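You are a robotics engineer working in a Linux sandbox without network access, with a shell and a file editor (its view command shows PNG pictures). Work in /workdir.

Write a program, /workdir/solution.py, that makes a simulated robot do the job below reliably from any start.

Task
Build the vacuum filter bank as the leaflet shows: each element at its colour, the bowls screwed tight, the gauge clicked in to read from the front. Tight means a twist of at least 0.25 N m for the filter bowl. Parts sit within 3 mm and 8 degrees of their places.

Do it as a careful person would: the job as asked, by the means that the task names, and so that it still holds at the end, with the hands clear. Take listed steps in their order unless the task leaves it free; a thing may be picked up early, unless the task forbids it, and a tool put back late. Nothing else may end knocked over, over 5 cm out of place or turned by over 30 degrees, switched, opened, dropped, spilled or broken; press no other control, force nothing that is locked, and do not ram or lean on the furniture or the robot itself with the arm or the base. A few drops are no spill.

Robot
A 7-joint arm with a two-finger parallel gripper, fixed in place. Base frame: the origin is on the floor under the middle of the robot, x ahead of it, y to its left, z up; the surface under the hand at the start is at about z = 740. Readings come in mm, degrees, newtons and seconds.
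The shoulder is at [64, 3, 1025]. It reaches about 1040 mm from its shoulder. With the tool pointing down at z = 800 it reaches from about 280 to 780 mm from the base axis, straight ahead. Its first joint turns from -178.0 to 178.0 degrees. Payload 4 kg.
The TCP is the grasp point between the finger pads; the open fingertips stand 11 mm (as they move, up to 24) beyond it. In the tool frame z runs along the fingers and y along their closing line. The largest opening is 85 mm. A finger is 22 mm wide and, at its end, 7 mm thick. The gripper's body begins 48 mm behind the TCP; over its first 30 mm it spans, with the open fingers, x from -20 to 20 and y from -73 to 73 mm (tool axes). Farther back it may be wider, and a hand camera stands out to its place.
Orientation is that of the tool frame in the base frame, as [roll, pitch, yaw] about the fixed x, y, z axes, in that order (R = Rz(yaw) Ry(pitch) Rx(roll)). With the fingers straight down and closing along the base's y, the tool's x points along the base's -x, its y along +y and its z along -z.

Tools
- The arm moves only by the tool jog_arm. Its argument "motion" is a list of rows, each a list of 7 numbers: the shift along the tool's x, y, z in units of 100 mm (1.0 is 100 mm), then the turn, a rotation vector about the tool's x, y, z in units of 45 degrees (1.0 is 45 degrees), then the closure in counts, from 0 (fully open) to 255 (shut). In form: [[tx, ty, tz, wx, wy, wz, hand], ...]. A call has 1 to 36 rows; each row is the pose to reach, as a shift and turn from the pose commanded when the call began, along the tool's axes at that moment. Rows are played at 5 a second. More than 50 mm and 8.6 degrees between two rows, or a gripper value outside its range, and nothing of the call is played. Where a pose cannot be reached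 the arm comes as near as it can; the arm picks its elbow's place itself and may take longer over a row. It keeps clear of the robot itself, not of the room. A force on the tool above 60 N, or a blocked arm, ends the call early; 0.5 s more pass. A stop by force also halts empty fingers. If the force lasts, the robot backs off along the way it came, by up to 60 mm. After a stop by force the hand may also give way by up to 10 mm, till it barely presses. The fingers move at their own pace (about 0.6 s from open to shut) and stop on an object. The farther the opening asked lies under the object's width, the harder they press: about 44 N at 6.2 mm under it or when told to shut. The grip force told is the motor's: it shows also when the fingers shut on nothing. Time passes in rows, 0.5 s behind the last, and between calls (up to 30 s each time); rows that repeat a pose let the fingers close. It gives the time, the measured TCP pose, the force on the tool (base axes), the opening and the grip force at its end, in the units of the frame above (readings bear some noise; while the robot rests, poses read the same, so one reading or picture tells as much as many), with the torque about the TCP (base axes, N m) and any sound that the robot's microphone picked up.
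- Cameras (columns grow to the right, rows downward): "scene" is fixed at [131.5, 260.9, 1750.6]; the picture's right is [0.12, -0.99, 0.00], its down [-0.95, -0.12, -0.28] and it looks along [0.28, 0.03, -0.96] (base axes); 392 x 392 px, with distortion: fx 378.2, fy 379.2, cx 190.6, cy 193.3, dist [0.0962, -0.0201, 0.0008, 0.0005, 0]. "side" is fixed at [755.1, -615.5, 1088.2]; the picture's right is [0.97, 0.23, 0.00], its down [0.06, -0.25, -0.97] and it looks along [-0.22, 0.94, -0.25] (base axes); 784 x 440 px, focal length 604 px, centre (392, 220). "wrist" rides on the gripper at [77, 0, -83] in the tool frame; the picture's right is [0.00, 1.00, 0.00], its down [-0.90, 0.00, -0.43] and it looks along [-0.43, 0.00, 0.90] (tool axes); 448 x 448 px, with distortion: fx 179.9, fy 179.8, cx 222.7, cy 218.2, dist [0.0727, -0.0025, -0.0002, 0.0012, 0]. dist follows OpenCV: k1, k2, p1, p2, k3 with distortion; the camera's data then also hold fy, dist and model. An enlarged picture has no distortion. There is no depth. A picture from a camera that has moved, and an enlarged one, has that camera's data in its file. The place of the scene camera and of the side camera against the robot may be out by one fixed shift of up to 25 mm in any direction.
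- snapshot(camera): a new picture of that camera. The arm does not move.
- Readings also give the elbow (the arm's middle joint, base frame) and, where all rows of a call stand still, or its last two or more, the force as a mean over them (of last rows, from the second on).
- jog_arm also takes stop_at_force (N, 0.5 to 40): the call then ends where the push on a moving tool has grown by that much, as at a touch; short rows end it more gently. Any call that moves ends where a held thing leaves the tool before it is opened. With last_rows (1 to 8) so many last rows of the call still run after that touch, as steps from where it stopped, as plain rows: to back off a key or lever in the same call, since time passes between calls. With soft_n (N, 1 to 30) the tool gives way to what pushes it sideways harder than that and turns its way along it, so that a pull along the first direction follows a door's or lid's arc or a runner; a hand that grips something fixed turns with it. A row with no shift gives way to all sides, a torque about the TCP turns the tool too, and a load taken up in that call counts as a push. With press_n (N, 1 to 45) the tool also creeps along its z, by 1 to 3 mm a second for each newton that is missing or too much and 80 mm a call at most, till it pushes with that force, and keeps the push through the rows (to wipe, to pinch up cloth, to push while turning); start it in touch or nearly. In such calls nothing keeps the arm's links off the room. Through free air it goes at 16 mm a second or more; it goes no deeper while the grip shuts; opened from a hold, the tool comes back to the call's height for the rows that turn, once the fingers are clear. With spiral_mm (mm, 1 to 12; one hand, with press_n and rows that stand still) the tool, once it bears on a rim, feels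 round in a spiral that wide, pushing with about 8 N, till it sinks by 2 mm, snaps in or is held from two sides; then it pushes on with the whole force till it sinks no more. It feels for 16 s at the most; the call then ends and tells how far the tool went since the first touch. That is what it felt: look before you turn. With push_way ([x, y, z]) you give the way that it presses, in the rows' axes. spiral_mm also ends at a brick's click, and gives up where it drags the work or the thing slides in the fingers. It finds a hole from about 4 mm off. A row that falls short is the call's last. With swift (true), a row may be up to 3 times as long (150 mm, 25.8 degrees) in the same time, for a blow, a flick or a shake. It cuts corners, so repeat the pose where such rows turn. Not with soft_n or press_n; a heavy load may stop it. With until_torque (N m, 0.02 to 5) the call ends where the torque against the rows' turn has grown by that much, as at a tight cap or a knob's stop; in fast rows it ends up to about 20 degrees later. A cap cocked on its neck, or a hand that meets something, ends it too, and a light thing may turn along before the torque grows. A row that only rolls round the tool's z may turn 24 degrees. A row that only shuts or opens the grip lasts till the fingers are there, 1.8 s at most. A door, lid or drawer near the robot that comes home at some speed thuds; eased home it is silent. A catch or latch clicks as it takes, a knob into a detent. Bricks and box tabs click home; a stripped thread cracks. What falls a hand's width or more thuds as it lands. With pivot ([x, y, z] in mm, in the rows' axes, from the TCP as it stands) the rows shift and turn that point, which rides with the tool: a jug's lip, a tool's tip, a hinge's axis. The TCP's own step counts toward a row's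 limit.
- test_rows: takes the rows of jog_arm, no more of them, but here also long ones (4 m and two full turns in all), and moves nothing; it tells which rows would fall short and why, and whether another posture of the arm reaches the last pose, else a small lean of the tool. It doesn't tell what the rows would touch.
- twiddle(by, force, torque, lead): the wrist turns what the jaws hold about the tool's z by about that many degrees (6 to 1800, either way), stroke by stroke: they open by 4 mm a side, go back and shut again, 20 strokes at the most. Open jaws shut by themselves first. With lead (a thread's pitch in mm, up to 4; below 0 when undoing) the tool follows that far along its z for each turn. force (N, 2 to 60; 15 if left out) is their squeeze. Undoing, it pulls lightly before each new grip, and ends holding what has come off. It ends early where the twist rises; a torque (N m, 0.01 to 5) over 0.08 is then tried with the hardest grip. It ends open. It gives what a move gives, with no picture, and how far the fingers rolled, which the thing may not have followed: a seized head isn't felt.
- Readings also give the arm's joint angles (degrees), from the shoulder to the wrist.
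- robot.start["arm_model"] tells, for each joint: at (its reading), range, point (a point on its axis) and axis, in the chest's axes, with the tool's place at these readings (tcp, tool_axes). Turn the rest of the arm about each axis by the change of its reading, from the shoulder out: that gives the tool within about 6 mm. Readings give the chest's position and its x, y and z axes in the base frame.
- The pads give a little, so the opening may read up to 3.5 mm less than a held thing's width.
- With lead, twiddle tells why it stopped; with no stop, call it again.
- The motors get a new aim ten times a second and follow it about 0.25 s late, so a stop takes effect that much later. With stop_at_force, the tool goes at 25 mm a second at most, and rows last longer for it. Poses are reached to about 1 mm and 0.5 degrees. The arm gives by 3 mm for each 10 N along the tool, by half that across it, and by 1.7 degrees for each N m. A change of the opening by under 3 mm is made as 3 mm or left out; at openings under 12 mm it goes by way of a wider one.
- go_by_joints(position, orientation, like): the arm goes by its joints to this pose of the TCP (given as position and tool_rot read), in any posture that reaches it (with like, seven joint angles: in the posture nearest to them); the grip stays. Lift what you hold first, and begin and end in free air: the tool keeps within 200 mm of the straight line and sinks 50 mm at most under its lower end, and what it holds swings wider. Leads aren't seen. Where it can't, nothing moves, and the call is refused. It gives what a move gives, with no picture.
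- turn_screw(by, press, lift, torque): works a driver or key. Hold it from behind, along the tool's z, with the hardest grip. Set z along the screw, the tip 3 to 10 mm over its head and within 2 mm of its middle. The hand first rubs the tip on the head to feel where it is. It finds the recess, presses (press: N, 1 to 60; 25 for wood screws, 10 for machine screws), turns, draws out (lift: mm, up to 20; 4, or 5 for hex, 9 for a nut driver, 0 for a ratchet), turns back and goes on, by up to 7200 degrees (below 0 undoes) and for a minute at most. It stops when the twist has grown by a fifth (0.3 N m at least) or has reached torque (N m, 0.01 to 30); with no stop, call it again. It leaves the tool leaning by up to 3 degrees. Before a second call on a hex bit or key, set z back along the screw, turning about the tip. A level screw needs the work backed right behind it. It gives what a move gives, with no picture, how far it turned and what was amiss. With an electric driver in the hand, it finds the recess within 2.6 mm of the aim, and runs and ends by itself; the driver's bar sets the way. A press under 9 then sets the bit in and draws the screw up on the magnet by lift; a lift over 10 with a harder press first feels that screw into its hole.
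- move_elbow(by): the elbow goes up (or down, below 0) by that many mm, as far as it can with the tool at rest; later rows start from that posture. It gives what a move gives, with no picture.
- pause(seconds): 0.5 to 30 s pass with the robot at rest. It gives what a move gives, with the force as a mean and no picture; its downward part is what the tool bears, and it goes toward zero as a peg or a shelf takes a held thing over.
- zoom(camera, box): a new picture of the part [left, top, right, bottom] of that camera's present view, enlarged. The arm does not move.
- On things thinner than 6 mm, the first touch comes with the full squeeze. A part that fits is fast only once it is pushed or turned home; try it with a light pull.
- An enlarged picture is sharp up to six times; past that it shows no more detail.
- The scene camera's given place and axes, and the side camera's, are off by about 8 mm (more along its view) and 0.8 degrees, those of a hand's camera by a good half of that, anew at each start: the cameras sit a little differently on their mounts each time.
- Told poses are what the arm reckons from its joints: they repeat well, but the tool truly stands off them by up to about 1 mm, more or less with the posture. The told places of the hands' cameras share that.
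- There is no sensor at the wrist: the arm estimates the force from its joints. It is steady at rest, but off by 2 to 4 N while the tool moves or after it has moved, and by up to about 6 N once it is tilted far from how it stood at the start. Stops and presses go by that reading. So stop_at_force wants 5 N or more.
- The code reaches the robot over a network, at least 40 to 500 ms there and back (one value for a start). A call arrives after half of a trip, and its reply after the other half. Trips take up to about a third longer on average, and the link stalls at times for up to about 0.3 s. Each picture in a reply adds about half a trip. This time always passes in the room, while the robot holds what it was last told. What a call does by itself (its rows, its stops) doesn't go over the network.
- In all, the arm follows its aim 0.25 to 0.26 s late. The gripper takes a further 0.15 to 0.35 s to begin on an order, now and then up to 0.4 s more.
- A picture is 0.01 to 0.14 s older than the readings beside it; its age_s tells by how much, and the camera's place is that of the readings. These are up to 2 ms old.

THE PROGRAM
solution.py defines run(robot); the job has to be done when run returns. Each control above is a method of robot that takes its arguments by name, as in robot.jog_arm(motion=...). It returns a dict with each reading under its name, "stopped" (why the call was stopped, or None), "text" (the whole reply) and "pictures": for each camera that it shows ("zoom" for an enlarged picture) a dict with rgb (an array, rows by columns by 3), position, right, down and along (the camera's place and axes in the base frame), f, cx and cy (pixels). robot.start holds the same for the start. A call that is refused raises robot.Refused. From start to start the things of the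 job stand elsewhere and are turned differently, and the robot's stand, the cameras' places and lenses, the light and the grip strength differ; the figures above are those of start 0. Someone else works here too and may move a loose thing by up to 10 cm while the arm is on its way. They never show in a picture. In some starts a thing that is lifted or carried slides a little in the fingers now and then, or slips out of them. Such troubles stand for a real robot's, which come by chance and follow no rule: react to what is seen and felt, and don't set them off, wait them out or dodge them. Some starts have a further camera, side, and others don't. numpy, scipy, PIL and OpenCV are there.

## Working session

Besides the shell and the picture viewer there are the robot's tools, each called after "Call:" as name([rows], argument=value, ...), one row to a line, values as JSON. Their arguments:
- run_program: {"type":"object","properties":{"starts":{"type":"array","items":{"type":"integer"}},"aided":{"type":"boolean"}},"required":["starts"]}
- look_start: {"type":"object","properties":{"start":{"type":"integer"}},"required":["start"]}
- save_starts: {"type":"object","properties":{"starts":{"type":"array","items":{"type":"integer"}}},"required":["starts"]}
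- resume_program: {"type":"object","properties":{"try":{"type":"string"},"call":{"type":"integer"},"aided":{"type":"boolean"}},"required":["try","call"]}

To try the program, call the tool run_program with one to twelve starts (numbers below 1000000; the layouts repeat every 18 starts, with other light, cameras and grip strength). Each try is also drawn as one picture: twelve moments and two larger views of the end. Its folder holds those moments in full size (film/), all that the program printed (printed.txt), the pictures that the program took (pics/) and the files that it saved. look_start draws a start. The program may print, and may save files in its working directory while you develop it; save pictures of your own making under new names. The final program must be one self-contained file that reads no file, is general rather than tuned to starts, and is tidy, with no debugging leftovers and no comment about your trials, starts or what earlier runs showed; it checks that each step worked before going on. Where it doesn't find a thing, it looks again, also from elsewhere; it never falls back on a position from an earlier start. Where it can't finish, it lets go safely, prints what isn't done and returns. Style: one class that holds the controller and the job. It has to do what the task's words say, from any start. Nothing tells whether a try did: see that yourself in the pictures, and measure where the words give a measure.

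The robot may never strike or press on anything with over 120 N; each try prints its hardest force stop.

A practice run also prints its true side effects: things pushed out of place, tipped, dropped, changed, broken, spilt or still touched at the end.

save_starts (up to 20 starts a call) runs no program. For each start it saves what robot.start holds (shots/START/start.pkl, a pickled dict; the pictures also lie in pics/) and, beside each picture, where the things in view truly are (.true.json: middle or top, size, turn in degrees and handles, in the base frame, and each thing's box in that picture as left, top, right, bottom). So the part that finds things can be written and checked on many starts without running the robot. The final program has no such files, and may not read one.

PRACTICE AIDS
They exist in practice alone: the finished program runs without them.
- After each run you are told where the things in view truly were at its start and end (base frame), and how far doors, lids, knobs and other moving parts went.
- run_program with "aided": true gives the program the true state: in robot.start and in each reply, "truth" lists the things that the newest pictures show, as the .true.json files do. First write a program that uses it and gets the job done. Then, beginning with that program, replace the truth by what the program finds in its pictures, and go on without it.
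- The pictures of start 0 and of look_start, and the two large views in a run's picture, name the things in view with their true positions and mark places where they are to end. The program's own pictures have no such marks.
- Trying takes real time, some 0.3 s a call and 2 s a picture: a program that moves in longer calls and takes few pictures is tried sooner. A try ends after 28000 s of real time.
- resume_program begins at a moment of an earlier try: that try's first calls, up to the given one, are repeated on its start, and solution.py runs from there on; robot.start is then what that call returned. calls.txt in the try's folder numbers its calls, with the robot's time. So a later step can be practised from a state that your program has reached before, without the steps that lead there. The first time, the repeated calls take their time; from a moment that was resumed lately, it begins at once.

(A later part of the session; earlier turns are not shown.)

```bash
cd /workdir && cat src/85_fit.py src/90_run.py
```

```text
    # ------------------------------------------------------------ fitting parts

    def move_manifold(self, T):
        """Take a new pose for the manifold; the parts on it go along."""
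        for part in self.parts:
            if part.placed:
                part.pose = T @ inverse(self.manifold) @ part.pose
        self.manifold = T

    def in_view(self, view, but=None):
        """The hand, what it holds and the parts, as they may hide things in a view."""
        held = [(self.held.kind.shape, view.tool @ self.held.in_hand)] if self.held else []
        return [view.hand] + held + self.standing(but)

    def track_manifold(self, view):
        """Refine the manifold's pose by a close view."""
        blockers = self.in_view(view)
        spread = (2, 2, 1.5, 0.01, 0.01, 0.5)
        T = fit(MANIFOLD, self.manifold, [view], spread, (4, 3, 2, 1.5, 1, 0.7, 0.6), lambda _: blockers)
        match = match_edges(MANIFOLD, T, view, blockers, 0.6)
        self.manifold_lost = match is None or np.mean(match.weights) < 0.55
        if self.manifold_lost:
            raise RuntimeError("the manifold is not where it was")
        self.move_manifold(T)

    def regain_manifold(self):
        """Find the manifold anew, near where it stood."""
        for lean, spin in (((0, 0), 0), ((0, -20), 60), ((0, -20), -60)):
            view = self.look(apply(self.manifold, (0, 0, BAR_TOP)), 480.0, 330.0, lean, spin)
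            T = find_manifold(view, 0.4)
            if T is not None:
                self.move_manifold(T)
                self.track_manifold(self.look(apply(T, (0, 0, BAR_TOP)), 290.0, 240.0))
                return
        raise RuntimeError("the manifold is not to be seen")

    def measure(self, part, view):
        """The pose of a part on the manifold, as a view shows it; None if it is not at its seat."""
        kind, blockers = part.kind, self.in_view(view, but=part) + [(MANIFOLD, self.manifold)] * (part.kind is RING)
        home, spread = self.manifold @ seat_of(kind, part.station), (0.3, 0.3, 3, 2, 2, 0.01)
        poses = [fit(kind.shape, shift(z=rise) @ home, [view], spread, (1.5, 1, 0.7, 0.5), lambda _: blockers)
                 for rise in (0, 2.5, 5)]
        supports = [part_support(kind, T, view, blockers) for T in poses]
        T = poses[int(np.argmax(supports - np.array([0, 0.04, 0.04])))]
        return T if max(supports) > 0.38 and at_home(kind, home, T) else None

    def inspect(self, part):
        """Look at a part that the hand has just let go of; tells whether it is at its seat."""
        view = self.zoom(middle_of(part.kind, part.pose), HOLD_VIEW)
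        self.track_manifold(view)
        return self.measure(part, view) is not None

    def verify(self, part):
        """Whether a placed part is at its seat, and the gauge reads from the front, seen from up to three sides."""
        for lean in ((0, -20), (25, -10), (-25, -10)):
            view = self.look(middle_of(part.kind, part.pose), HOLD_VIEW, 220.0, lean)
            self.track_manifold(view)
            T = self.measure(part, view)
            if T is not None and part.kind is GAUGE:
                T = read_dial(T, view)
            if T is not None and abs(heading((inverse(self.manifold) @ T)[:3, 0])) < 8.0:
                return True
        return False

    def line_up(self, station):
        """Bring the held part over its seat, by sight; gives the tool pose that has it home."""
        part, kind = self.held, self.held.kind
        seat, lift = seat_of(kind, station), shift(z=kind.hover - kind.seat)
        tool = self.seating(part, part.grip, part.in_hand, station)
        if tool is None:
            raise RuntimeError(f"no room to put the {kind.name} in")
        self.travel(shift(z=max(kind.hover, CARRY_Z - TABLE_Z) - kind.seat) @ tool)
        for _ in range(4):
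            view = self.zoom(apply(self.tool, middle_of(kind, part.in_hand)), HOLD_VIEW)
            self.check_hold(view)
            self.track_manifold(view)
            home, held = self.manifold @ seat, view.tool @ part.in_hand
            if kind is ELEMENT:
                home = shift(*self.tube_offset(station, view)) @ home
            if kind is not GAUGE:
                home = home @ turn(z=heading((inverse(home) @ held)[:3, 0]))
            off, swing = twist_of(inverse(lift @ home) @ held)
            if np.hypot(*off[:2]) < 3.0 and np.linalg.norm(swing) < 1.5 and abs(off[2]) < 5.0:
                return shift(*(home[:3, 3] - held[:3, 3])) @ self.tool
            self.move(lift @ home @ inverse(part.in_hand))
        raise RuntimeError(f"the {kind.name} does not keep its place in the hand")

    def tube_offset(self, station, view):
        """How far the top of a station's core tube, which has some play, stands off the spigot's axis."""
        tube = self.fitted(TUBE, station)
        T = self.measure(tube, view)
        if T is None and self.held.mishaps < 2:
            tube.done = False
            raise RuntimeError("the core tube is not seen on its spigot")
        return np.zeros(2) if T is None else (apply(T, TUBE.height * UP) - tube.pose[:3, 3])[:2]

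    def lower(self, tool):
        """Lower the held part over or into its mate, searching for the hole where it lands on the rim."""
        kind = self.held.kind
        rim = kind.entry - kind.seat

        def height():
            return self.tool[2, 3] - tool[2, 3]

        def sink(force):
            return self.feel(shift(z=-2.5 - height()) @ self.tool, force, 2.0)

        self.move(shift(z=kind.hover - kind.seat - 5.0) @ tool)
        if not self.feel(shift(z=rim + 5.0) @ tool, step=5.0):
            sink(6.0)
        if height() > kind.lands:
            tool = shift(z=self.slide_in_hand()) @ tool
        if height() > rim + 4.0:
            raise RuntimeError(f"the {kind.name} met something over its seat")
        for count, offset in enumerate(PECKS if kind is ELEMENT else PECKS[:2]):
            if count:
                self.move(shift(*offset, rim + 3.5) @ tool)
                sink(6.0)
            if kind.lands < height() < rim - 5.0:
                sink(12.0)
            elif height() > kind.lands and kind is not ELEMENT:
                self.play([self.tool] * 2, press_n=5.0, spiral_mm=4.0)
                if kind.lands < height() < rim - 2.0:
                    sink(8.0)
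            if height() <= kind.lands:
                return
            if height() < rim - 1.0:
                self.move(shift(z=rim + 3.5 - height()) @ self.tool, step=10.0)
        raise RuntimeError(f"the {kind.name} does not go in")

    def slide_in_hand(self):
        """How far the held part is seen to have slid down between the pads since the last look at it."""
        part = self.held
        before = self.tool @ part.in_hand
        with contextlib.suppress(RuntimeError):
            self.check_hold(self.zoom(middle_of(part.kind, before), HOLD_VIEW))
        slide = before[2, 3] - (self.tool @ part.in_hand)[2, 3]
        return slide if slide > 1.5 else 0.0

    def ease_off(self):
        """Stop leaning on what the tool has pushed."""
        if self.reply["force"][2] > 5.0:
            self.play([shift(z=GIVE * self.reply["force"][2]) @ self.tool] * 2)

    def insert(self, station):
        """Put the held part onto its seat and let go of it; the hand stays round a bowl."""
        part, kind = self.held, self.held.kind
        tool, self.heard = self.line_up(station), ""
        if kind is RING:
            self.move(shift(z=RING.hover - RING.seat - 5.0) @ tool)
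            self.feel(shift(z=let_go_height(kind, part.in_hand)) @ tool, step=3.5)
        else:
            self.lower(tool)
            if kind is GAUGE:
                self.feel(shift(z=-2.5 - GIVE * CLICK_FORCE) @ self.tool, CLICK_FORCE, 1.0)
            self.ease_off()
        if kind is BOWL:
            self.leave(station)
            self.around, part.turned = BOWL.width + JAW_PLAY, 0.0
        else:
            self.let_go(station)

    def hover_over(self, part):
        """Bring the hand over a placed part, in line with its axis."""
        grip = next(grip for grip in grips_for(part.kind) if grip.lean == 0)
        tool = self.seating(part, grip, inverse(grip.pose), part.station)
        if tool is None:
            raise RuntimeError(f"no room over the {part.kind.name}")
        self.travel(shift(z=55.0) @ tool)
        self.track_manifold(self.zoom(middle_of(part.kind, part.pose), HOLD_VIEW))

    def press(self, part, opening, force, roll=0.0):
        """Push a part home with the tips of the fingers on two sides of its top, the hand rolled by that much."""
        top = apply(part.pose, part.kind.height * UP)
        tool = shift(*top) @ shift(z=tip_reach(opening)) @ turn(z=heading(self.tool[:3, 0]) + roll) @ POINT_DOWN
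        self.opening = opening
        self.move(shift(z=45.0) @ tool)
        self.move(shift(z=24.0) @ tool)
        self.feel(shift(z=-2.0 - GIVE * force) @ tool, force, 2.5)
        self.ease_off()
        self.move(shift(z=50.0) @ tool)

    def centre_ring(self, ring):
        """Draw a ring that lies askew on its boss to the middle, by shutting the jaws round it from its low side."""
        home = self.manifold @ seat_of(RING, ring.station)
        low_side = heading(middle_of(RING, ring.pose) - home[:3, 3] + 20.0 * ring.pose[:3, 2])
        tools = [shift(*home[:3, 3] + 20.0 * UP) @ turn(z=low_side + spin) @ POINT_DOWN
                 for spin in (-90, 90, -70, 70, -110, 110)]
        k = self.easiest(tools, [0, 0, 3, 3, 3, 3], lambda k: 10.0)
        if k is None:
            raise RuntimeError("no room over the seal ring")
        ring.pose, self.opening = home, FULL_OPENING
        self.travel(shift(z=55.0) @ tools[k])
        self.track_manifold(self.zoom(home[:3, 3], HOLD_VIEW))
        for opening in np.linspace(FULL_OPENING, RING.width, 6):
            self.opening = opening
            self.feel(shift(*ring.pose[:3, 3] + (tip_reach(opening) + 1.5) * UP) @ pose(tools[k][:3, :3]))
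        self.set_jaws(RING.width + 6.0)
        self.move(shift(z=45.0) @ self.tool, step=12.0)

    def secure_ring(self, ring):
        """Press a ring down onto the shoulder of its boss, if need be crosswise too."""
        for roll in (0.0, -90.0):
            self.press(ring, RING_PRESS_OPENING, 10.0, roll * np.sign(self.reply["joint angles"][6]))
            if self.inspect(ring):
                return True
        return self.verify(ring)

    def secure_gauge(self, gauge):
        """Push the gauge on till it has clicked."""
        for force in (34.0, 40.0):
            if "snap" not in self.heard:
                self.press(gauge, GAUGE_PRESS_OPENING, force)
        return "snap" in self.heard and (self.inspect(gauge) or self.verify(gauge))

    def regrip(self, bowl, spin):
        """Open, roll the hand back to a spin and take the bowl anew."""
        height = bowl_grip_height(bowl.turned)
        bearing, wrist = stance(self.arm, bowl.pose)[0], self.reply["joint angles"][6]
        now = wrist + wrap(stance(self.arm, self.tool)[5] - wrist)
        way = [shift(*apply(bowl.pose, height * UP)) @ turn(z=bearing + angle) @ POINT_DOWN
               for angle in np.linspace(now, spin, 2 + int(abs(spin - now) / 22.0))]
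        self.set_jaws(BOWL.width + JAW_PLAY)
        if self.play(way + way[-1:], swift=True):
            raise RuntimeError("the hand cannot roll back round the bowl")
        self.set_jaws(BOWL.width - SQUEEZE)

    def twist(self, bowl, by, step):
        """Turn the gripped bowl clockwise, pressing it down so that the manifold stays put.

        Well past the end of the thread a lower twist counts, as a weak grip slips early.
        Gives how far it turned and whether the twist stopped it.
        """
        start = self.tool
        way = [start @ turn(z=angle) for angle in np.linspace(0, by, 1 + math.ceil(by / step))[1:]]
        torque = BOWL_TORQUE if bowl.turned < THREAD_TURN + STROKE else LEAST_BOWL_TORQUE
        stop = self.play(way, press_n=BOWL_PRESS, until_torque=torque)
        if stop and "torque" not in stop:
            raise RuntimeError(f"the hand cannot turn the bowl ({stop})")
        return (heading(start[:3, 0]) - heading(self.tool[:3, 0]) + 30.0) % 360.0 - 30.0, bool(stop)

    def screw_down(self, bowl):
        """Screw a bowl on, slowly toward the end; tells whether it has come to withstand the twist twice."""
        left, held_firm = 0.0, False
        while bowl.turned < THREAD_TURN + 3 * STROKE:
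            if left < 30.0:
                self.regrip(bowl, STROKE / 2)
                left = STROKE
            elif held_firm:
                self.set_jaws(BOWL.width + 4.0)
                self.set_jaws(BOWL.width - SQUEEZE)
            easy = THREAD_TURN - 100.0 - bowl.turned
            by, step = (min(left, easy), 8.0) if easy > 20.0 and not held_firm else (min(left, 100.0), 3.0)
            angle, stopped = self.twist(bowl, by, step)
            if stopped and held_firm and angle < 12.0:
                return True
            bowl.turned, left, held_firm = bowl.turned + angle, left - angle, stopped
        return False

    def secure_bowl(self, bowl):
        """Screw a bowl tight; one that jams early is taken off again."""
        if self.around is None:
            self.around = BOWL.width + JAW_PLAY
            self.set_jaws(self.around)
            if self.feel(shift(*apply(bowl.pose, bowl_grip_height(bowl.turned) * UP) - self.tool[:3, 3]) @ self.tool):
                raise RuntimeError("the hand does not go round the filter bowl")
        tight = self.screw_down(bowl)
        if tight and bowl.turned < THREAD_TURN - 360.0:
            self.note(self.robot.twiddle(by=-(bowl.turned + 360.0), force=40.0, lead=-THREAD_PITCH))
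            if self.width < BOWL.width + 2.0:
                bowl.placed, bowl.station, self.held, self.around = False, None, bowl, None
                raise RuntimeError("the filter bowl has jammed on its thread")
            tight = False
        self.set_jaws(BOWL.width + JAW_PLAY)
        self.move(shift(z=55.0) @ self.tool, step=12.0)
        self.around = None
        return tight

    def secure(self, part):
        """With the hand at a placed part: make it fast, if it needs that; tells whether it is home."""
        if part.kind is RING:
            return self.secure_ring(part)
        if part.kind is BOWL:
            return self.secure_bowl(part)
        if part.kind is GAUGE:
            return self.secure_gauge(part)
        return self.inspect(part) or self.verify(part)

    # ------------------------------------------------------------ the whole job

    def fitted(self, kind, station):
        """The part of that kind that has been placed at a station, or None."""
        placed = [part for part in self.parts if part.placed and part.kind is kind and part.station == station]
        return placed[0] if placed else None

    def open_seats(self):
        """The seats still to fill, as (kind, station), in the leaflet's order."""
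        return [(kind, station) for kind in KINDS for station in kind.stations
                if not (self.fitted(kind, station) and self.fitted(kind, station).done)]

    def candidates(self, kind, station):
        """The loose parts that suit a seat, the handiest first; of rings, one that leans and could be upset."""
        loose = [part for part in self.parts if not part.placed and part.kind is kind]
        return sorted((part for part in loose if part.station in (None, station)),
                      key=lambda part: (part.mishaps, (part.pose[2, 2] < 0.99) != (kind is RING)))

    def seek(self, kind, station):
        """A loose part for a seat, or None if it turns out to be filled.

        What has gone astray is looked for first; if that does not help, all loose things are looked for anew.
        """
        seat = middle_of(kind, self.manifold @ seat_of(kind, station))
        if self.lacking(kind) and self.astray is not None and np.linalg.norm((self.astray - seat)[:2]) < 30.0:
            self.persist(self.examine, kind, seat)
        if self.astray is not None or not self.candidates(kind, station):
            self.survey()
        if not self.candidates(kind, station) and not self.fitted(kind, station):
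            self.parts, self.boards, self.fittings = [part for part in self.parts if part.placed], [], []
            self.survey(thorough=True)
        if self.fitted(kind, station):
            return None
        if not self.candidates(kind, station):
            self.vain_searches += 1
            raise RuntimeError(f"no {kind.name} is to be seen")
        return self.candidates(kind, station)[0]

    def fetch(self, kind, station):
        """Get a part for a seat into the hand, along its axis; one that lies or is far off is set up first."""
        suits = any(self.held is part for part in self.candidates(kind, station))
        if self.held and not (suits and self.held.grip.direct and self.held.mishaps < 2):
            self.set_down()
        part = self.held
        for _ in range(6):
            part = part or self.seek(kind, station)
            if self.held or not part:
                return
            part.mishaps += 1
            grip = self.plan_grip(part)
            if grip is None:
                if part is self.candidates(kind, station)[0]:
                    self.make_way(part)
                else:
                    part = None
                continue
            self.pick(part, grip)
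            part.mishaps = 0
            if not grip.direct:
                part = self.set_down()
        if not self.held:
            raise RuntimeError(f"the {kind.name} does not come to stand within reach")

    def install(self, kind, station):
        """Fill a seat, or go on with the part that is on it."""
        if self.manifold_lost:
            self.regain_manifold()
        part = self.fitted(kind, station)
        if part and kind in (TUBE, ELEMENT):
            part.done = self.verify(part)
        elif part:
            (self.centre_ring if kind is RING else self.hover_over)(part)
            part.done = self.secure(part)
        else:
            self.fetch(kind, station)
            part = self.held
            if not part:
                return
            part.mishaps += 1
            self.insert(station)
            part.done = self.secure(part)
        if not part.done:
            self.forget(part)
            raise RuntimeError(f"the {kind.name} is not home")

    def recover(self):
        """After a step has failed: draw the hand back, and straighten the arm where it could not reach."""
        cramped = "out of reach" in self.reply["text"]
        if self.around is not None:
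            opening, self.around = self.around, None
            self.set_jaws(opening)
            self.play(pace([self.tool, self.tool @ shift(z=-60.0)], 12.0))
        rise = CARRY_Z - apply(self.tool, self.bulk()[:, :3])[:, 2].min()
        if rise > 1.0:
            self.play(pace([self.tool, self.risen(self.tool[2, 3] + rise)], 12.0))
        if cramped:
            self.unfold()

    def persist(self, step, *arguments, tries=1):
        """Try a step; each time it fails, say why and get ready to try again.  Tells whether it worked."""
        for _ in range(tries):
            try:
                step(*arguments)
                return True
            except (RuntimeError, ValueError, self.robot.Refused) as trouble:
                print(f"trouble: {trouble}")
            try:
                self.recover()
            except (RuntimeError, ValueError, self.robot.Refused) as trouble:
                print(f"trouble in backing off: {trouble}")
        return False

    def review(self):
        """Look over the finished bank; what is not at its seat counts as not done."""
        if self.manifold_lost:
            self.regain_manifold()
        for part in self.parts:
            if part.kind in (BOWL, GAUGE) and part.done:
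                part.done = self.verify(part)

    def build(self):
        """Do the job; gives the seats that are left open."""
        steps = (self.unfold, self.locate_manifold, self.calibrate_camera, self.calibrate_jaws, self.locate_leaflet)
        if not all(self.persist(step, tries=3) for step in steps):
            return self.open_seats()
        self.persist(self.survey)
        failures = collections.Counter()
        while self.open_seats():
            kind = self.open_seats()[0][0]
            station = min((station for other, station in self.open_seats() if other is kind),
                          key=lambda station: failures[kind.name, station] // 3)
            if failures[kind.name, station] >= PATIENCE:
                return self.open_seats()
            self.persist(self.install, kind, station)
            failures[kind.name, station] += 1
        self.persist(self.review, tries=3)
        return self.open_seats()

    def finish(self):
        """Put down what the hand still holds, and take it clear of the work."""
        if self.held and not self.persist(self.set_down) and self.held:
            self.persist(self.drop_off)
        self.persist(self.move, self.risen(SAFE_Z - 100.0))


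def run(robot):
    builder = FilterBankBuilder(robot)
    undone = builder.build()
    builder.finish()
    for kind, station in undone:
        print(f"not done: the {kind.name}" + ("" if kind is GAUGE else f" of station {station + 1}"))
    if not undone:
        print("the filter bank is built")
```

```bash
cd /workdir && cat src/75_scene.py src/80_handle.py src/45_parts.py; cat show.py; ls runs/054_start92/pics | head -120 | tr '\n' ' '
```

```text
    # ------------------------------------------------------------ the fixed things

    def locate_manifold(self):
        """Look round from high up till the manifold is found."""
        first = np.clip(stance(self.arm, self.tool)[0], -45.0, 45.0)
        for bearing, distance in [(first, 400.0), *itertools.product((10, 42, -25, -60), (420.0, 500.0))]:
            self.move(stance_pose(self.arm, bearing, distance, SAFE_Z), step=42.0)
            guess = find_manifold(self.snapshot(), 0.45)
            if guess is not None:
                bearing, distance = stance(self.arm, guess)[:2]
                self.move(stance_pose(self.arm, bearing, np.clip(distance - 60.0, 330.0, 520.0), SAFE_Z), step=42.0)
                self.manifold = find_manifold(self.zoom(guess[:3, 3], 440.0), 0.55)
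                if self.manifold is not None:
                    return
        raise RuntimeError("the manifold is not to be seen")

    def calibrate_camera(self):
        """View the manifold from all round, to learn how the hand camera truly sits and the labels' colours."""
        views, poses = [], []
        for lean, spin in (((0, 0), 0), ((0, -32), 0), ((0, -10), 90), ((30, 0), 80), ((-30, 0), -80), ((0, -10), -90)):
            view = self.look(apply(self.manifold, (0, 0, BAR_TOP)), 290.0, 240.0, lean, spin)
            T = fit(MANIFOLD, self.manifold, [view], (10, 10, 12, 1, 1, 2), (8, 6, 4, 3, 2, 1.5, 1), lambda v: [v.hand])
            if edge_support(MANIFOLD, T, view, [view.hand]) < 0.5:
                T = find_manifold(view, 0.55)
            if T is not None:
                views.append(view)
                poses.append(T)
        if len(views) < 4:
            raise RuntimeError("the manifold is not seen well enough")
        level = shift(*self.manifold[:2, 3], TABLE_Z) @ turn(z=heading(self.manifold[:3, 0]))
        self.camera_seat, self.manifold = calibrate(views, poses, level, lambda v: [v.hand])
        self.mount = self.mount @ self.camera_seat
        self.labels = np.median([label_colours(view, self.manifold) for view in views], axis=0)

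    def calibrate_jaws(self):
        """Look at the fingers, to learn how far to the side of the told TCP they truly meet."""
        self.set_jaws(40.0)
        view = self.zoom(self.tool[:3, 3], 90.0)
        view.camera = self.mount
        T = fit(finger_sides(self.width), np.eye(4), [view], (2, 3, 0.01, 0.01, 0.01, 0.01), (2.5, 1.5, 1, 0.7, 0.5))
        if edge_support(finger_sides(self.width), T, view) < 0.5:
            raise RuntimeError("the fingers are not seen well enough")
        self.jaws = self.jaws @ shift(y=T[1, 3])
        self.mount = shift(y=-T[1, 3]) @ self.mount
        self.note(self.reply)

    def locate_leaflet(self):
        """Find the leaflet, which stands tall enough to be in the hand's way."""
        site, found = self.site(), [(0.4, None)]
        for x in (0, -250, 250):
            view = self.look(apply(site, (x, 240, 60)), 620.0, 470.0, (0, -28))
            yaws = heading(site[:3, 0]) + np.arange(-45, 46, 3)
            found += find_level(LEAFLET, view, level_places(view, 5), yaws, LEAFLET_LEAN)
            support, T = max(found, key=lambda result: result[0])
            self.leaflet = [] if T is None else [(LEAFLET, T)]
            if support > 0.55:
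                return

    def note_board(self, view):
        """Add a parts board that the view shows, if it is a new one."""
        view = blanked(view, self.leaflet + [(MANIFOLD, self.manifold)])
        yaws = heading(self.site()[:3, 0]) + np.arange(-45, 46, 3)
        for support, T in find_level(BOARD, view, level_places(view, 6), yaws)[:1]:
            if support > 0.62 and all(np.linalg.norm(T[:3, 3] - known[:3, 3]) > 200 for _, known in self.boards):
                has_stands = edge_support(RING_STANDS, T, view, [view.hand], 1.5) > 0.45
                self.boards.append((BOARD, T))
                self.fittings.append((RING_STANDS if has_stands else GAUGE_BLOCK, T))

    # ------------------------------------------------------------ the parts

    def lacking(self, kind):
        return len(kind.stations) - sum(part.kind is kind for part in self.parts)

    def forget(self, part):
        """Strike a part from the known ones; the search for it will begin where it last was."""
        self.parts = [other for other in self.parts if other is not part]
        self.astray = np.array([*middle_of(part.kind, part.pose)[:2], TABLE_Z])

    def in_the_way(self, kind, but=None):
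        """The known things that a loose part of that kind cannot reach into."""
        fittings = [(shape, T) for shape, T in self.fittings if not (kind is GAUGE and shape is GAUGE_BLOCK)]
        return fittings + [(MANIFOLD, self.manifold)] + self.standing(but)

    def without_known(self, view, kind, on_fixtures):
        """The view with what is known already left out; a ring may lie right on a fixed thing."""
        known = self.standing() if kind is RING or on_fixtures else self.in_the_way(kind)
        return blanked(view, [view.hand] + [(BOARD_RIM, T) for _, T in self.boards] + self.leaflet + known)

    def blockers(self, but=None):
        """A function that gives, for a view, all that may hide a part in it."""
        return lambda view: [view.hand, (MANIFOLD, self.manifold)] + self.fittings + self.standing(but)

    def survey(self, thorough=False):
        """Look over the table till no part is lacking, first where one has gone astray."""
        rounds = [apply(self.site(), [(x, y, 0) for x, y in spots]) for spots in SURVEY_SPOTS]
        if self.astray is not None:
            rounds, self.astray, thorough = [[self.astray]] + rounds, None, True
        for spots in rounds:
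            if not any(map(self.lacking, KINDS)):
                return
            views = []
            for spot in spots:
                self.persist(lambda: views.append(self.look(spot, 440.0, 380.0, (0, -8))), tries=2)
            for view in views:
                if len(self.boards) < 2:
                    self.note_board(view)
                self.recheck(view)
            tried = {kind.name: [] for kind in KINDS}
            for rule, kind in itertools.product(SEARCH_RULES if thorough else SEARCH_RULES[:-1], KINDS):
                self.collect(kind, views, tried[kind.name], *rule)

    def recheck(self, view):
        """Examine anew the loose parts that a wide view ought to show and does not."""
        for part in [part for part in self.parts if not part.placed and part is not self.held]:
            kind, blockers = part.kind, self.blockers(but=part)(view) + self.leaflet
            T = fit(kind.shape, part.pose, [view], (1.5, 1.5, 0.01, 0.01, 0.01, 0.01), (2.5, 1.5), lambda _: blockers)
            if visible_edges(kind.shape, T, view, blockers)[2] > 0.6 and part_support(kind, T, view, blockers) < 0.36:
                self.forget(part)
                self.persist(self.examine, kind, middle_of(kind, part.pose))

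    def sightings(self, kind, view):
        """Where a wide view may show a part of that kind: (support, point)."""
        if kind is RING:
            return red_patches(view, self.labels)
        return [(support, middle_of(kind, T)) for support, T in find_parts(kind, view, self.fixtures(), self.labels)]

    def collect(self, kind, views, tried, least, most, on_fixtures):
        """Examine up to so many sightings of a kind in wide views, the likeliest first, till none of it is lacking."""
        if not self.lacking(kind):
            return
        views = [self.without_known(view, kind, on_fixtures) for view in views]
        sightings = [found for view in views for found in self.sightings(kind, view)]
        for support, middle in sorted(sightings, key=lambda sighting: -sighting[0]):
            taken = tried + [middle_of(part.kind, part.pose) for part in self.parts
                             if not part.placed and (part.kind is RING) == (kind is RING)]
            if support < least or not self.lacking(kind) or not most:
                break
            new = all(np.linalg.norm((middle - other)[:2]) > 0.4 * kind.width + 8 for other in taken)
            if new and self.on_bench(middle):
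                tried.append(middle)
                most -= 1
                self.persist(self.examine, kind, middle, tries=2)

    def on_bench(self, point):
        local = apply(inverse(self.bench()), point)[:2]
        return np.all(local > BENCH[0]) and np.all(local < BENCH[1])

    def examine(self, kind, middle):
        """Look closely from two sides; a part of that kind that is there joins the known ones.  Gives it, or None."""
        known = self.leaflet + [(kind.shape, part.pose) for part in self.parts if part.kind is kind]
        leans = VANTAGES[self.vain_searches % len(VANTAGES)]
        if kind is RING:
            views = [self.look(middle, kind.size + 80.0, 215.0, lean) for lean in leans]
            T, redness = find_ring([blanked(view, known) for view in views], self.labels, middle)
            return self.admit(kind, [T], views, 0.3) if redness > 0.4 else None

        def shown_by(view):
            found = find_parts(kind, blanked(view, known), self.fixtures(), self.labels, self.standing(), middle, 30.0)
            return [T for _, T in found[:5]] if found and found[0][0] > 0.3 else []

        def ranged(poses, *views):
            return self.admit(kind, [at_true_height(kind, T, views, self.blockers()) for T in poses], views)

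        first = self.look(middle, kind.size + 65.0, 215.0, leans[0])
        poses = shown_by(first)
        second = self.look(middle_of(kind, poses[0]) if poses else middle, kind.size + 65.0, 215.0, leans[1])
        return ranged(poses, first, second) or ranged(shown_by(second), second, first)

    def admit(self, kind, poses, views, least=0.45):
        """Make a known part of the one of these poses that the views bear out best; gives it, or None."""
        blockers, solid = self.blockers(), self.boards + self.in_the_way(kind)
        overlap = 6.0 if kind is GAUGE else 3.0  # the gauge's stem may be in the socket
        fits = [settle(kind, T, views, blockers) for T in poses]
        fits = [(support, T) for T, support in fits if support > least and clearance(kind.balls, [T], solid) > -overlap]
        if not fits:
            return None
        support, T = max(fits, key=lambda result: result[0])
        colours = [part_colour(kind, T, view, blockers(view)) for view in views]
        if not all(right_colour(kind, colour, self.labels) for colour in colours):
            return None
        part = Record(kind=kind, pose=T, support=support, placed=False, done=False, station=None,
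                      dial_read=False, turned=0.0, mishaps=0)
        if kind is ELEMENT:
            part.station = station_for(np.mean(colours, axis=0), self.labels)
            if part.station in [None] + [other.station for other in self.parts if other.kind is kind]:
                return None
        if kind is GAUGE:
            readings = [reading for reading in (read_dial(T, view) for view in views) if reading is not None]
            if readings:
                part.pose, part.dial_read = readings[0], True
            elif T[2, 2] > 0.9:
                return None
        for station in kind.stations:
            if part.station in (None, station) and not self.fitted(kind, station):
                self.claim_seat(part, station)
        self.parts.append(part)
        return part

    def claim_seat(self, part, station):
        """Count a found part as placed if it is at a station's seat, or has only to be pressed or screwed home."""
        kind, home = part.kind, self.manifold @ seat_of(part.kind, station)
        T = inverse(home) @ part.pose
        off = middle_of(kind, T) - kind.middle
        if kind in (BOWL, GAUGE):
            facing = kind is BOWL or abs(heading(T[:3, 0])) < 5.0
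            if facing and np.hypot(*off[:2]) < 4.0 and off[2] < 9.0 and T[2, 2] > 0.99:
                part.pose, part.placed, part.station = home, True, station
        elif at_home(kind, home, part.pose) or (kind is RING and np.hypot(*off[:2]) < 17.0):
            part.placed, part.done, part.station = True, at_home(kind, home, part.pose), station

    # ------------------------------------------------------------ taking and setting down

    def room(self, poses, openings, part):
        """The gap round the hand in these poses; fixed things, whose places are sure, may come nearer."""
        balls = np.concatenate([hand_balls(round(opening)) for opening in openings])
        fixed = clearance(balls, poses, self.surroundings() + self.fixtures(), 4.0) - 0.3
        return min(clearance(balls, poses, self.leaflet + self.standing(part), 10.0) - 1.5, 3.0 * fixed)

    def plan_grip(self, part):
        """The best grip for a part, or None: along its axis if it can go to its seat so, else one to set it up by."""
        kind, styles, grips = part.kind, grips_for(part.kind), []
        ends = [np.eye(4), kind.other_way] if kind.either_way else [np.eye(4)]
        spins = [turn(z=heading(part.pose[2, :3]) + spin) for spin in range(0, 360, 15)]
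        for spin, end, (style, grip) in itertools.product(spins, ends, enumerate(styles)):
            grip = altered(grip, pose=spin @ end @ grip.pose, direct=grip.lean == 0, style=style)
            tool = part.pose @ grip.pose
            if slant(tool) > STEEPEST or abs(tool[2, 1]) > (0.8 if grip.direct else 0.52):
                continue
            if grip.direct and kind is GAUGE:
                grip.direct = part.dial_read and self.seating(part, grip, inverse(grip.pose), SOCKET) is not None
            if not grip.direct:
                regrips, best_lean = (1, 0.0) if grip.lean < STEEPEST else (2, 90.0)
                grip.cost += 12.0 * regrips + ((grip.lean - best_lean) / 50) ** 2 + 20.0 * tool[2, 1] ** 2
            grip.cost += (slant(tool) / 40) ** 2
            grips.append(grip)
        tools = [part.pose @ grip.pose for grip in grips]

        @functools.lru_cache(maxsize=None)
        def can_set_down(style):
            return self.staging(part, styles[style], facing_hand(kind, inverse(styles[style].pose))) is not None

        def room(k):
            grip, opening = grips[k], grips[k].width + grips[k].play
            way = [tools[k] @ shift(z=-back) for back in (grip.slack, 15, 30, 50, APPROACH)] + [shift(z=40) @ tools[k]]
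            gap, hand = self.room(way[:1], [opening, grip.width], part), hand_balls(round(opening))
            if gap <= 0 or (kind is not RING and clearance(hand, way[:1], [(kind.shape, part.pose)]) < 1):
                return 0.0
            gap = min(gap, self.room(way[1:], [opening], part))
            return gap if gap > 0 and (grip.direct or can_set_down(grip.style)) else 0.0

        strain = postures(self.arm, [tool @ shift(z=-APPROACH) for tool in tools])[1]
        k = self.easiest(tools, [grip.cost for grip in grips] + 0.3 * strain, room)
        return None if k is None else grips[k]
< truncated lines 255-294 >
...=15.0):
            raise RuntimeError(f"the {kind.name} did not come up")

    def note_hold(self, part, grip):
        """Measure how a part sits in the shut jaws while it still rests at its known height."""
        kind = part.kind
        view = self.zoom(middle_of(kind, part.pose), HOLD_VIEW)
        centring = middle_of(kind, inverse(grip.pose))[1] - middle_of(kind, inverse(view.tool) @ part.pose)[1]
        T = shift(*(centring * view.tool[:3, 1])) @ part.pose
        T = fit(kind.shape, T, [view], (1, 1, 0.02, 0.02, 0.02, 0.02), (1.5, 1, 0.7, 0.5), self.blockers(but=part))
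        part.grip, part.in_hand = grip, facing_hand(kind, inverse(view.tool) @ T)
        part.support = part_support(kind, T, view, [view.hand], 0.35)

    def confirm(self, part, view):
        """Refine a part's place by a view from the hand's way to it; if it is no longer there, forget it."""
        support, T = shifted_to_fit(part.kind, part.pose, view, self.blockers(but=part), NEARBY)
        if support >= max(0.33, 0.5 * part.support):
            part.pose = T
        elif part.kind is not RING or red_share(part.pose, view, self.labels) < 0.7:
            self.forget(part)
            raise RuntimeError(f"the {part.kind.name} is not where it was")

    def check_hold(self, view):
        """Measure how the held part sits in the jaws, between which it may have slid or swung."""
        part, kind = self.held, self.held.kind
        view = altered(view, camera=self.mount, hand=(view.hand[0], np.eye(4)))
        fingers, pads = [view.hand], np.array([0.0, 0.0, tip_reach(part.grip.width) - 6.0])
        down, results = view.tool[:3, :3].T @ -UP * (1, 0, 1), []
        for spread, *trials, doubt in RING_SLIPS if kind is RING else SLIPS:
            for slide, swing, tilt in itertools.product(*trials):
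                T = shift(*(pads + slide * down)) @ turn(y=swing) @ turn(x=tilt) @ shift(*-pads) @ part.in_hand
                pivot = apply(inverse(T), pads)
                T = fit(kind.shape, T, [view], spread, (2.5, 1.5, 1, 0.7, 0.5), lambda _: fingers, pivot)
                results.append((part_support(kind, T, view, fingers, 0.35) - doubt - 0.03 * bool(slide or swing), T))
        support, T = max(results, key=lambda result: result[0])
        if support < (0.42 if kind is RING else np.clip(0.7 * part.support, 0.22, 0.35)):
            raise RuntimeError(f"the {kind.name} is not seen in the hand")
        dial = read_dial(T, view) if kind is GAUGE else None
        part.in_hand = T if dial is None else dial

    def seating(self, part, grip, in_hand, station):
        """The best tool pose that has a part at its seat, or None; a held gauge has to face the front."""
        home = self.manifold @ seat_of(part.kind, station)
        spins = [0] if part.kind is GAUGE and not part.placed else range(0, 360, 15)
        tools = [home @ turn(z=spin) @ inverse(in_hand) for spin in spins]
        aside = [np.linalg.norm((apply(tool, self.mount[:3, 3]) - apply(self.site(), (0, -60, 0)))[:2]) / 60
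                 for tool in tools]
        heights = let_go_height(part.kind, in_hand) + np.array([3, 20, 45])
        k = self.easiest(tools, aside, lambda k: self.room(
            [shift(z=up) @ tools[k] @ shift(z=-grip.slack) for up in heights], [grip.width + grip.play], part))
        return None if k is None else tools[k]

    def free_spots(self, part, radius):
        """Level spots in easy reach, among the fixed things, with room for a part and the fingers; the best first."""
        corners = np.concatenate([apply(T, [(x, y, 0) for x in shape.bounds[:, 0] for y in shape.bounds[:, 1]])
                                  for shape, T in self.fixtures()] + [[T[:3, 3]] for _, T in self.leaflet])
        known = cv2.convexHull(corners[:, :2].astype(np.float32))
        spots = apply(self.site(), list(itertools.product(range(-465, 466, 15), range(-165, 181, 15), [0])))
        rims = spots[:, None] + circle_points(0, 0, radius + 8.0, 0, 12)
        heights = ground(rims.reshape(-1, 3), self.fixtures()).reshape(len(spots), -1)
        spots[:, 2], reach = heights[:, 0], np.linalg.norm((spots - self.arm.shoulder)[:, :2], axis=1)
        tall = self.leaflet + self.standing(part) + [(MANIFOLD, self.manifold)]
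        gaps = np.min([shape_distance(shape, apply(inverse(T), spots + 6.0 * UP)) - radius + allowance
                       for things, allowance in ((self.fittings, 20.0), (tall, 0.0)) for shape, T in things], axis=0)
        level = (np.ptp(heights, axis=1) < 0.5) & (spots[:, 2] < TABLE_Z + 10)
        free = level & (np.abs(reach - 500) < 165) & (gaps > 28)
        detours = np.linalg.norm(spots - part.pose[:3, 3], axis=1)
        costs = ((reach - 500) / 120) ** 2 + 40.0 / gaps.clip(1, 60) + detours / 250
        chosen = []
        for k in np.flatnonzero(free)[np.argsort(costs[free])]:
            if (len(chosen) < 25 and cv2.pointPolygonTest(known, spots[k, :2], True) > radius / 2
                    and all(np.linalg.norm(spots[k] - spot) > 35.0 for spot, _ in chosen)
                    and all(np.linalg.norm((spots[k] - spot)[:2]) > 70.0 for spot in self.crowded)):
                chosen.append((spots[k], costs[k]))
        return chosen

    def staging(self, part, grip, in_hand):
        """The best tool pose that sets a held part down within easy reach, or None.

        The part is stood up if the grip allows it, else laid so that its top does not point away from the robot.
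        """
        kind = part.kind
        lying = angle_between(in_hand[:3, 2], -UP) > STEEPEST + 6
        base = presenting(kind, in_hand, lying)
        spots = self.free_spots(part, max(kind.width, kind.height * lying) / 2)
        choices = list(itertools.product(spots, range(0, 360, 20)))
        tools = [shift(*spot) @ turn(z=spin) @ base for (spot, _), spin in choices]
        if not tools:
            return None

        def room(k):
            way = [shift(z=up) @ tools[k] for up in (0, 30, 60)] + [tools[k] @ shift(z=-back) for back in (25, 50)]
            return self.room(way, [grip.width + grip.play], part)

        outward = np.array([(tool @ in_hand)[:3, 2] @ unit(tool[:3, 3] - self.arm.shoulder) for tool in tools])
        k = self.easiest(tools, [cost for (_, cost), _ in choices] + 6.0 * lying * np.maximum(outward, 0.0), room)
        return None if k is None else tools[k]

    def set_down(self):
        """Set the held part on a free spot, and find it there."""
        part, kind = self.held, self.held.kind
        tool = self.staging(part, part.grip, part.in_hand)
        if tool is None:
            for spot, _ in self.free_spots(part, 20.0)[:1]:
                self.travel(stance_pose(self.arm, *stance(self.arm, shift(*spot))[:2], CARRY_Z + 60.0))
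            return self.drop_off()
        self.travel(shift(z=75.0) @ tool)
        planned = tool @ part.in_hand
        if kind is not RING:
            try:
                self.check_hold(self.zoom(apply(self.tool, middle_of(kind, part.in_hand)), HOLD_VIEW))
            except RuntimeError:
                return self.drop_off()
            tool = planned @ turn(z=heading((inverse(planned) @ tool @ part.in_hand)[:3, 0])) @ inverse(part.in_hand)
            self.move(shift(z=72.0) @ tool)
        if self.feel(shift(z=9.0) @ tool, step=5.0):
            self.crowded.append(planned[:3, 3])
            raise RuntimeError(f"something is in the way of setting the {kind.name} down")
        self.feel(shift(z=-4.0 * (kind is not RING)) @ tool, force=6.0, step=1.5)
        self.let_go()
        self.forget(part)
        return self.examine(kind, middle_of(kind, planned))

    def drop_off(self):
        """Let the held part down on what is under it, however it sits in the jaws; it has to be found anew."""
        part = self.held
        self.feel(shift(z=TABLE_Z - self.tool[2, 3]) @ self.tool, 6.0, 3.0)
        self.play([shift(z=3.0) @ self.tool] * 2)
        self.let_go()
        self.forget(part)

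    def leave(self, station=None):
        """Count the held part as standing where the hand has it, or as placed at a station."""
        part, self.held = self.held, None
        part.pose = self.tool @ part.in_hand
        if station is not None:
            part.pose, part.placed, part.station = self.manifold @ seat_of(part.kind, station), True, station

    def let_go(self, station=None):
        """Open the jaws and draw the fingers back."""
        part = self.held
        self.leave(station)
        self.set_jaws(part.grip.width + part.grip.play)
        self.move(self.tool @ shift(z=-50.0), step=12.0)


def make_kind(name, shape, paint, rests, width, wall, bites, hover, entry, seat,
              lands=4.0, either_way=False, stations=range(len(STATIONS))):
    """A kind of part.

    paint: circles (radius, z) on the surface that bears its colour.  rests: the tilts that it can come to rest in.
    width, wall: its width between the jaws and the stretch of its axis that has this width.
    bites: where on its axis the pads take it and how far their tips pass that point, the best first.
    hover, entry, seat: the heights of its foot over the table where its mate shows under it, where it meets it
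    and where it is home.  lands: how far over home it may come to rest once it has found its mate.
    either_way: its two ends are alike.  stations: the numbers of the seats that take one.
    """
    skin = [circle_points(0, 0, r, z, 16) for _, _, r, bottom, top in (*shape.cylinders, *shape.glass)
            for z in np.linspace(bottom, top, 2 + int((top - bottom) / 10))]
    skin, height = np.concatenate(skin), shape.bounds[1, 2]
    return Record(name=name, shape=shape, paint=np.concatenate([circle_points(0, 0, r, z, 24) for r, z in paint]),
                  rests=rests, width=width, wall=wall, bites=bites, hover=hover, entry=entry, seat=seat,
                  lands=lands, either_way=either_way, stations=stations,
                  height=height, middle=height / 2 * UP, skin=skin, balls=np.column_stack([skin, np.zeros(len(skin))]),
                  other_way=shift(z=height) @ turn(y=180), size=float(np.linalg.norm(np.ptp(shape.bounds, axis=0)[1:])))


def hollow(outer, inner, height, bevel=0.0):
    return make_shape(cylinders=[(0, 0, outer, 0, height)], bore=inner if height < inner else 0.0,
                      circles=[(0, 0, r, z) for r in (outer, inner) for z in (bevel, height - bevel)])


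RING = make_kind(
    "seal ring", hollow(26.0, 20.8, 5.0, bevel=0.7), paint=[(23.4, 2.5)], rests=(), either_way=True,
    width=52.0, wall=(0, 5), bites=[],
    hover=76.0, entry=BOSS_TOP, seat=BAR_TOP)
TUBE = make_kind(
    "core tube", hollow(7.9, 5.25, 50.0), paint=[(6.5, 0), (6.5, 50)], rests=(0, 90), either_way=True,
    width=16.0, wall=(0, 50), bites=[(37, 10), (34, 4), (32, 1), (32, -2), (20, 0)],
    hover=80.0, entry=SPIGOT_TOP, seat=BOSS_TOP)
ELEMENT = make_kind(
    "filter element", hollow(16.15, 9.1, 42.0), paint=[(12.5, 0), (16.0, 21), (12.5, 42)], rests=(0, 18, 90),
    either_way=True, width=32.9, wall=(0, 42), bites=[(31, 10), (29, 4)],
    hover=150.0, entry=BOSS_TOP + TUBE.height, seat=BOSS_TOP)
BOWL = make_kind(
    "filter bowl",
    make_shape(cylinders=[(0, 0, 25.8, 0, 12.1)], glass=[(0, 0, 24.5, 12.1, 60), (0, 0, 22, 60, 68.4)],
               dome=(15.5, 60, 9), circles=[(0, 0, r, z) for r in (25.8, 21.2) for z in (0, 12.1)]),
    paint=[(23.4, 0), (25.8, 6), (23.4, 12.1)], rests=(0, 91, 180),
    width=49.0, wall=(13, 60), bites=[(47, 9), (40, 8)],
    hover=125.0, entry=BOSS_TOP, seat=BAR_TOP + RING.height, lands=8.0)
GAUGE = make_kind(
    "vacuum gauge",
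    make_shape(cylinders=[(0, 0, 19.9, 17.5, 34), (0, 0, 18, 34, 35), (0, 0, 7, 11, 17.5), (0, 0, 4.9, 0, 11)],
               circles=[(0, 0, 18, 35), (0, 0, 19.75, 34), (0, 0, 19.75, 17.5), (0, 0, 4.9, 0)]),
    paint=[(5, 35), (12, 35)], rests=(0, 50, 90, 180), stations=[SOCKET],
    width=40.0, wall=(17.5, 34), bites=[(26, 10), (26, 5), (24, 4)],
    hover=70.0, entry=SOCKET_TOP, seat=SOCKET_TOP - 11.0)
KINDS = (RING, TUBE, ELEMENT, BOWL, GAUGE)
NEEDLE_AT_REST = 210.0
HOLE_PITCH = 6.67
THREAD_PITCH, THREAD_TURN = 2.0, 1080.0


def seat_of(kind, station):
    return shift(SEATS[station], 0.0, kind.seat)


def at_home(kind, home, T):
    """Whether a part at T sits in the seat that is at home."""
    off, height = twist_of(inverse(home) @ T)[0], 4.5 if kind in (TUBE, ELEMENT) else 2.4
    return np.hypot(*off[:2]) < 2.0 and abs(off[2]) < height and angle_between(T[:3, 2], UP) < 5.0


def middle_of(kind, T):
    return apply(T, kind.middle)


def set_on_origin(kind, T):
    """The shift that brings a part's middle over the origin and its lowest point to height nil."""
    return shift(*-middle_of(kind, T)[:2], -apply(T, kind.skin)[:, 2].min())
# show.py RUN cols n n n...   overlays what was known at the next shot
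exec(open('/workdir/t2.py').read())
D,V=load(sys.argv[1]); ims=[]
for a in sys.argv[3:]:
    n=int(a.rstrip('r')); v=V[n]; s=V[min(n+1,len(V)-1)].shot; items=[]
    if not a.endswith('r'):
        items=[(KN[k].shape,T) for k,T,_ in s['parts']]+D.get('leaflet',[])
        if s['manifold'] is not None: items.append((MANIFOLD,s['manifold']))
    im=overlay(v,items,1); cv2.putText(im,'%d %s'%(n,v.tag),(4,16),0,0.55,(255,255,0),2); ims.append(im)
save('/workdir/v/a.png',ims,int(sys.argv[2]))
000_scene.json 000_scene.png 000_side.json 000_side.png 000_wrist.json 000_wrist.png 005_wrist.json 005_wrist.png 008_zoom.json 008_zoom.png 011_zoom.json 011_zoom.png 013_zoom.json 013_zoom.png 016_zoom.json 016_zoom.png 018_zoom.json 018_zoom.png 021_zoom.json 021_zoom.png 023_zoom.json 023_zoom.png 026_zoom.json 026_zoom.png 028_zoom.json 028_zoom.png 031_zoom.json 031_zoom.png 033_zoom.json 033_zoom.png 036_zoom.json 036_zoom.png 039_zoom.json 039_zoom.png 042_zoom.json 042_zoom.png 044_zoom.json 044_zoom.png 047_zoom.json 047_zoom.png 049_zoom.json 049_zoom.png 052_zoom.json 052_zoom.png 055_zoom.json 055_zoom.png 057_zoom.json 057_zoom.png 060_zoom.json 060_zoom.png 062_zoom.json 062_zoom.png 065_zoom.json 065_zoom.png 070_zoom.json 070_zoom.png 073_zoom.json 073_zoom.png 075_zoom.json 075_zoom.png 078_zoom.json 078_zoom.png 080_zoom.json 080_zoom.png 083_zoom.json 083_zoom.png 085_zoom.json 085_zoom.png 088_zoom.json 088_zoom.png 090_zoom.json 090_zoom.png 092_zoom.json 092_zoom.png 095_zoom.json 095_zoom.png 097_zoom.json 097_zoom.png 099_zoom.json 099_zoom.png 102_zoom.json 102_zoom.png 104_zoom.json 104_zoom.png 106_zoom.json 106_zoom.png 111_zoom.json 111_zoom.png 114_zoom.json 114_zoom.png 119_zoom.json 119_zoom.png 121_zoom.json 121_zoom.png 123_zoom.json 123_zoom.png 138_zoom.json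 138_zoom.png 144_zoom.json 144_zoom.png 146_zoom.json 146_zoom.png 148_zoom.json 148_zoom.png 150_zoom.json 150_zoom.png 154_zoom.json 154_zoom.png 156_zoom.json 156_zoom.png 158_zoom.json 158_zoom.png 160_zoom.json 160_zoom.png 165_zoom.json 165_zoom.png 168_zoom.json 168_zoom.png 170_zoom.json 170_zoom.png 
```

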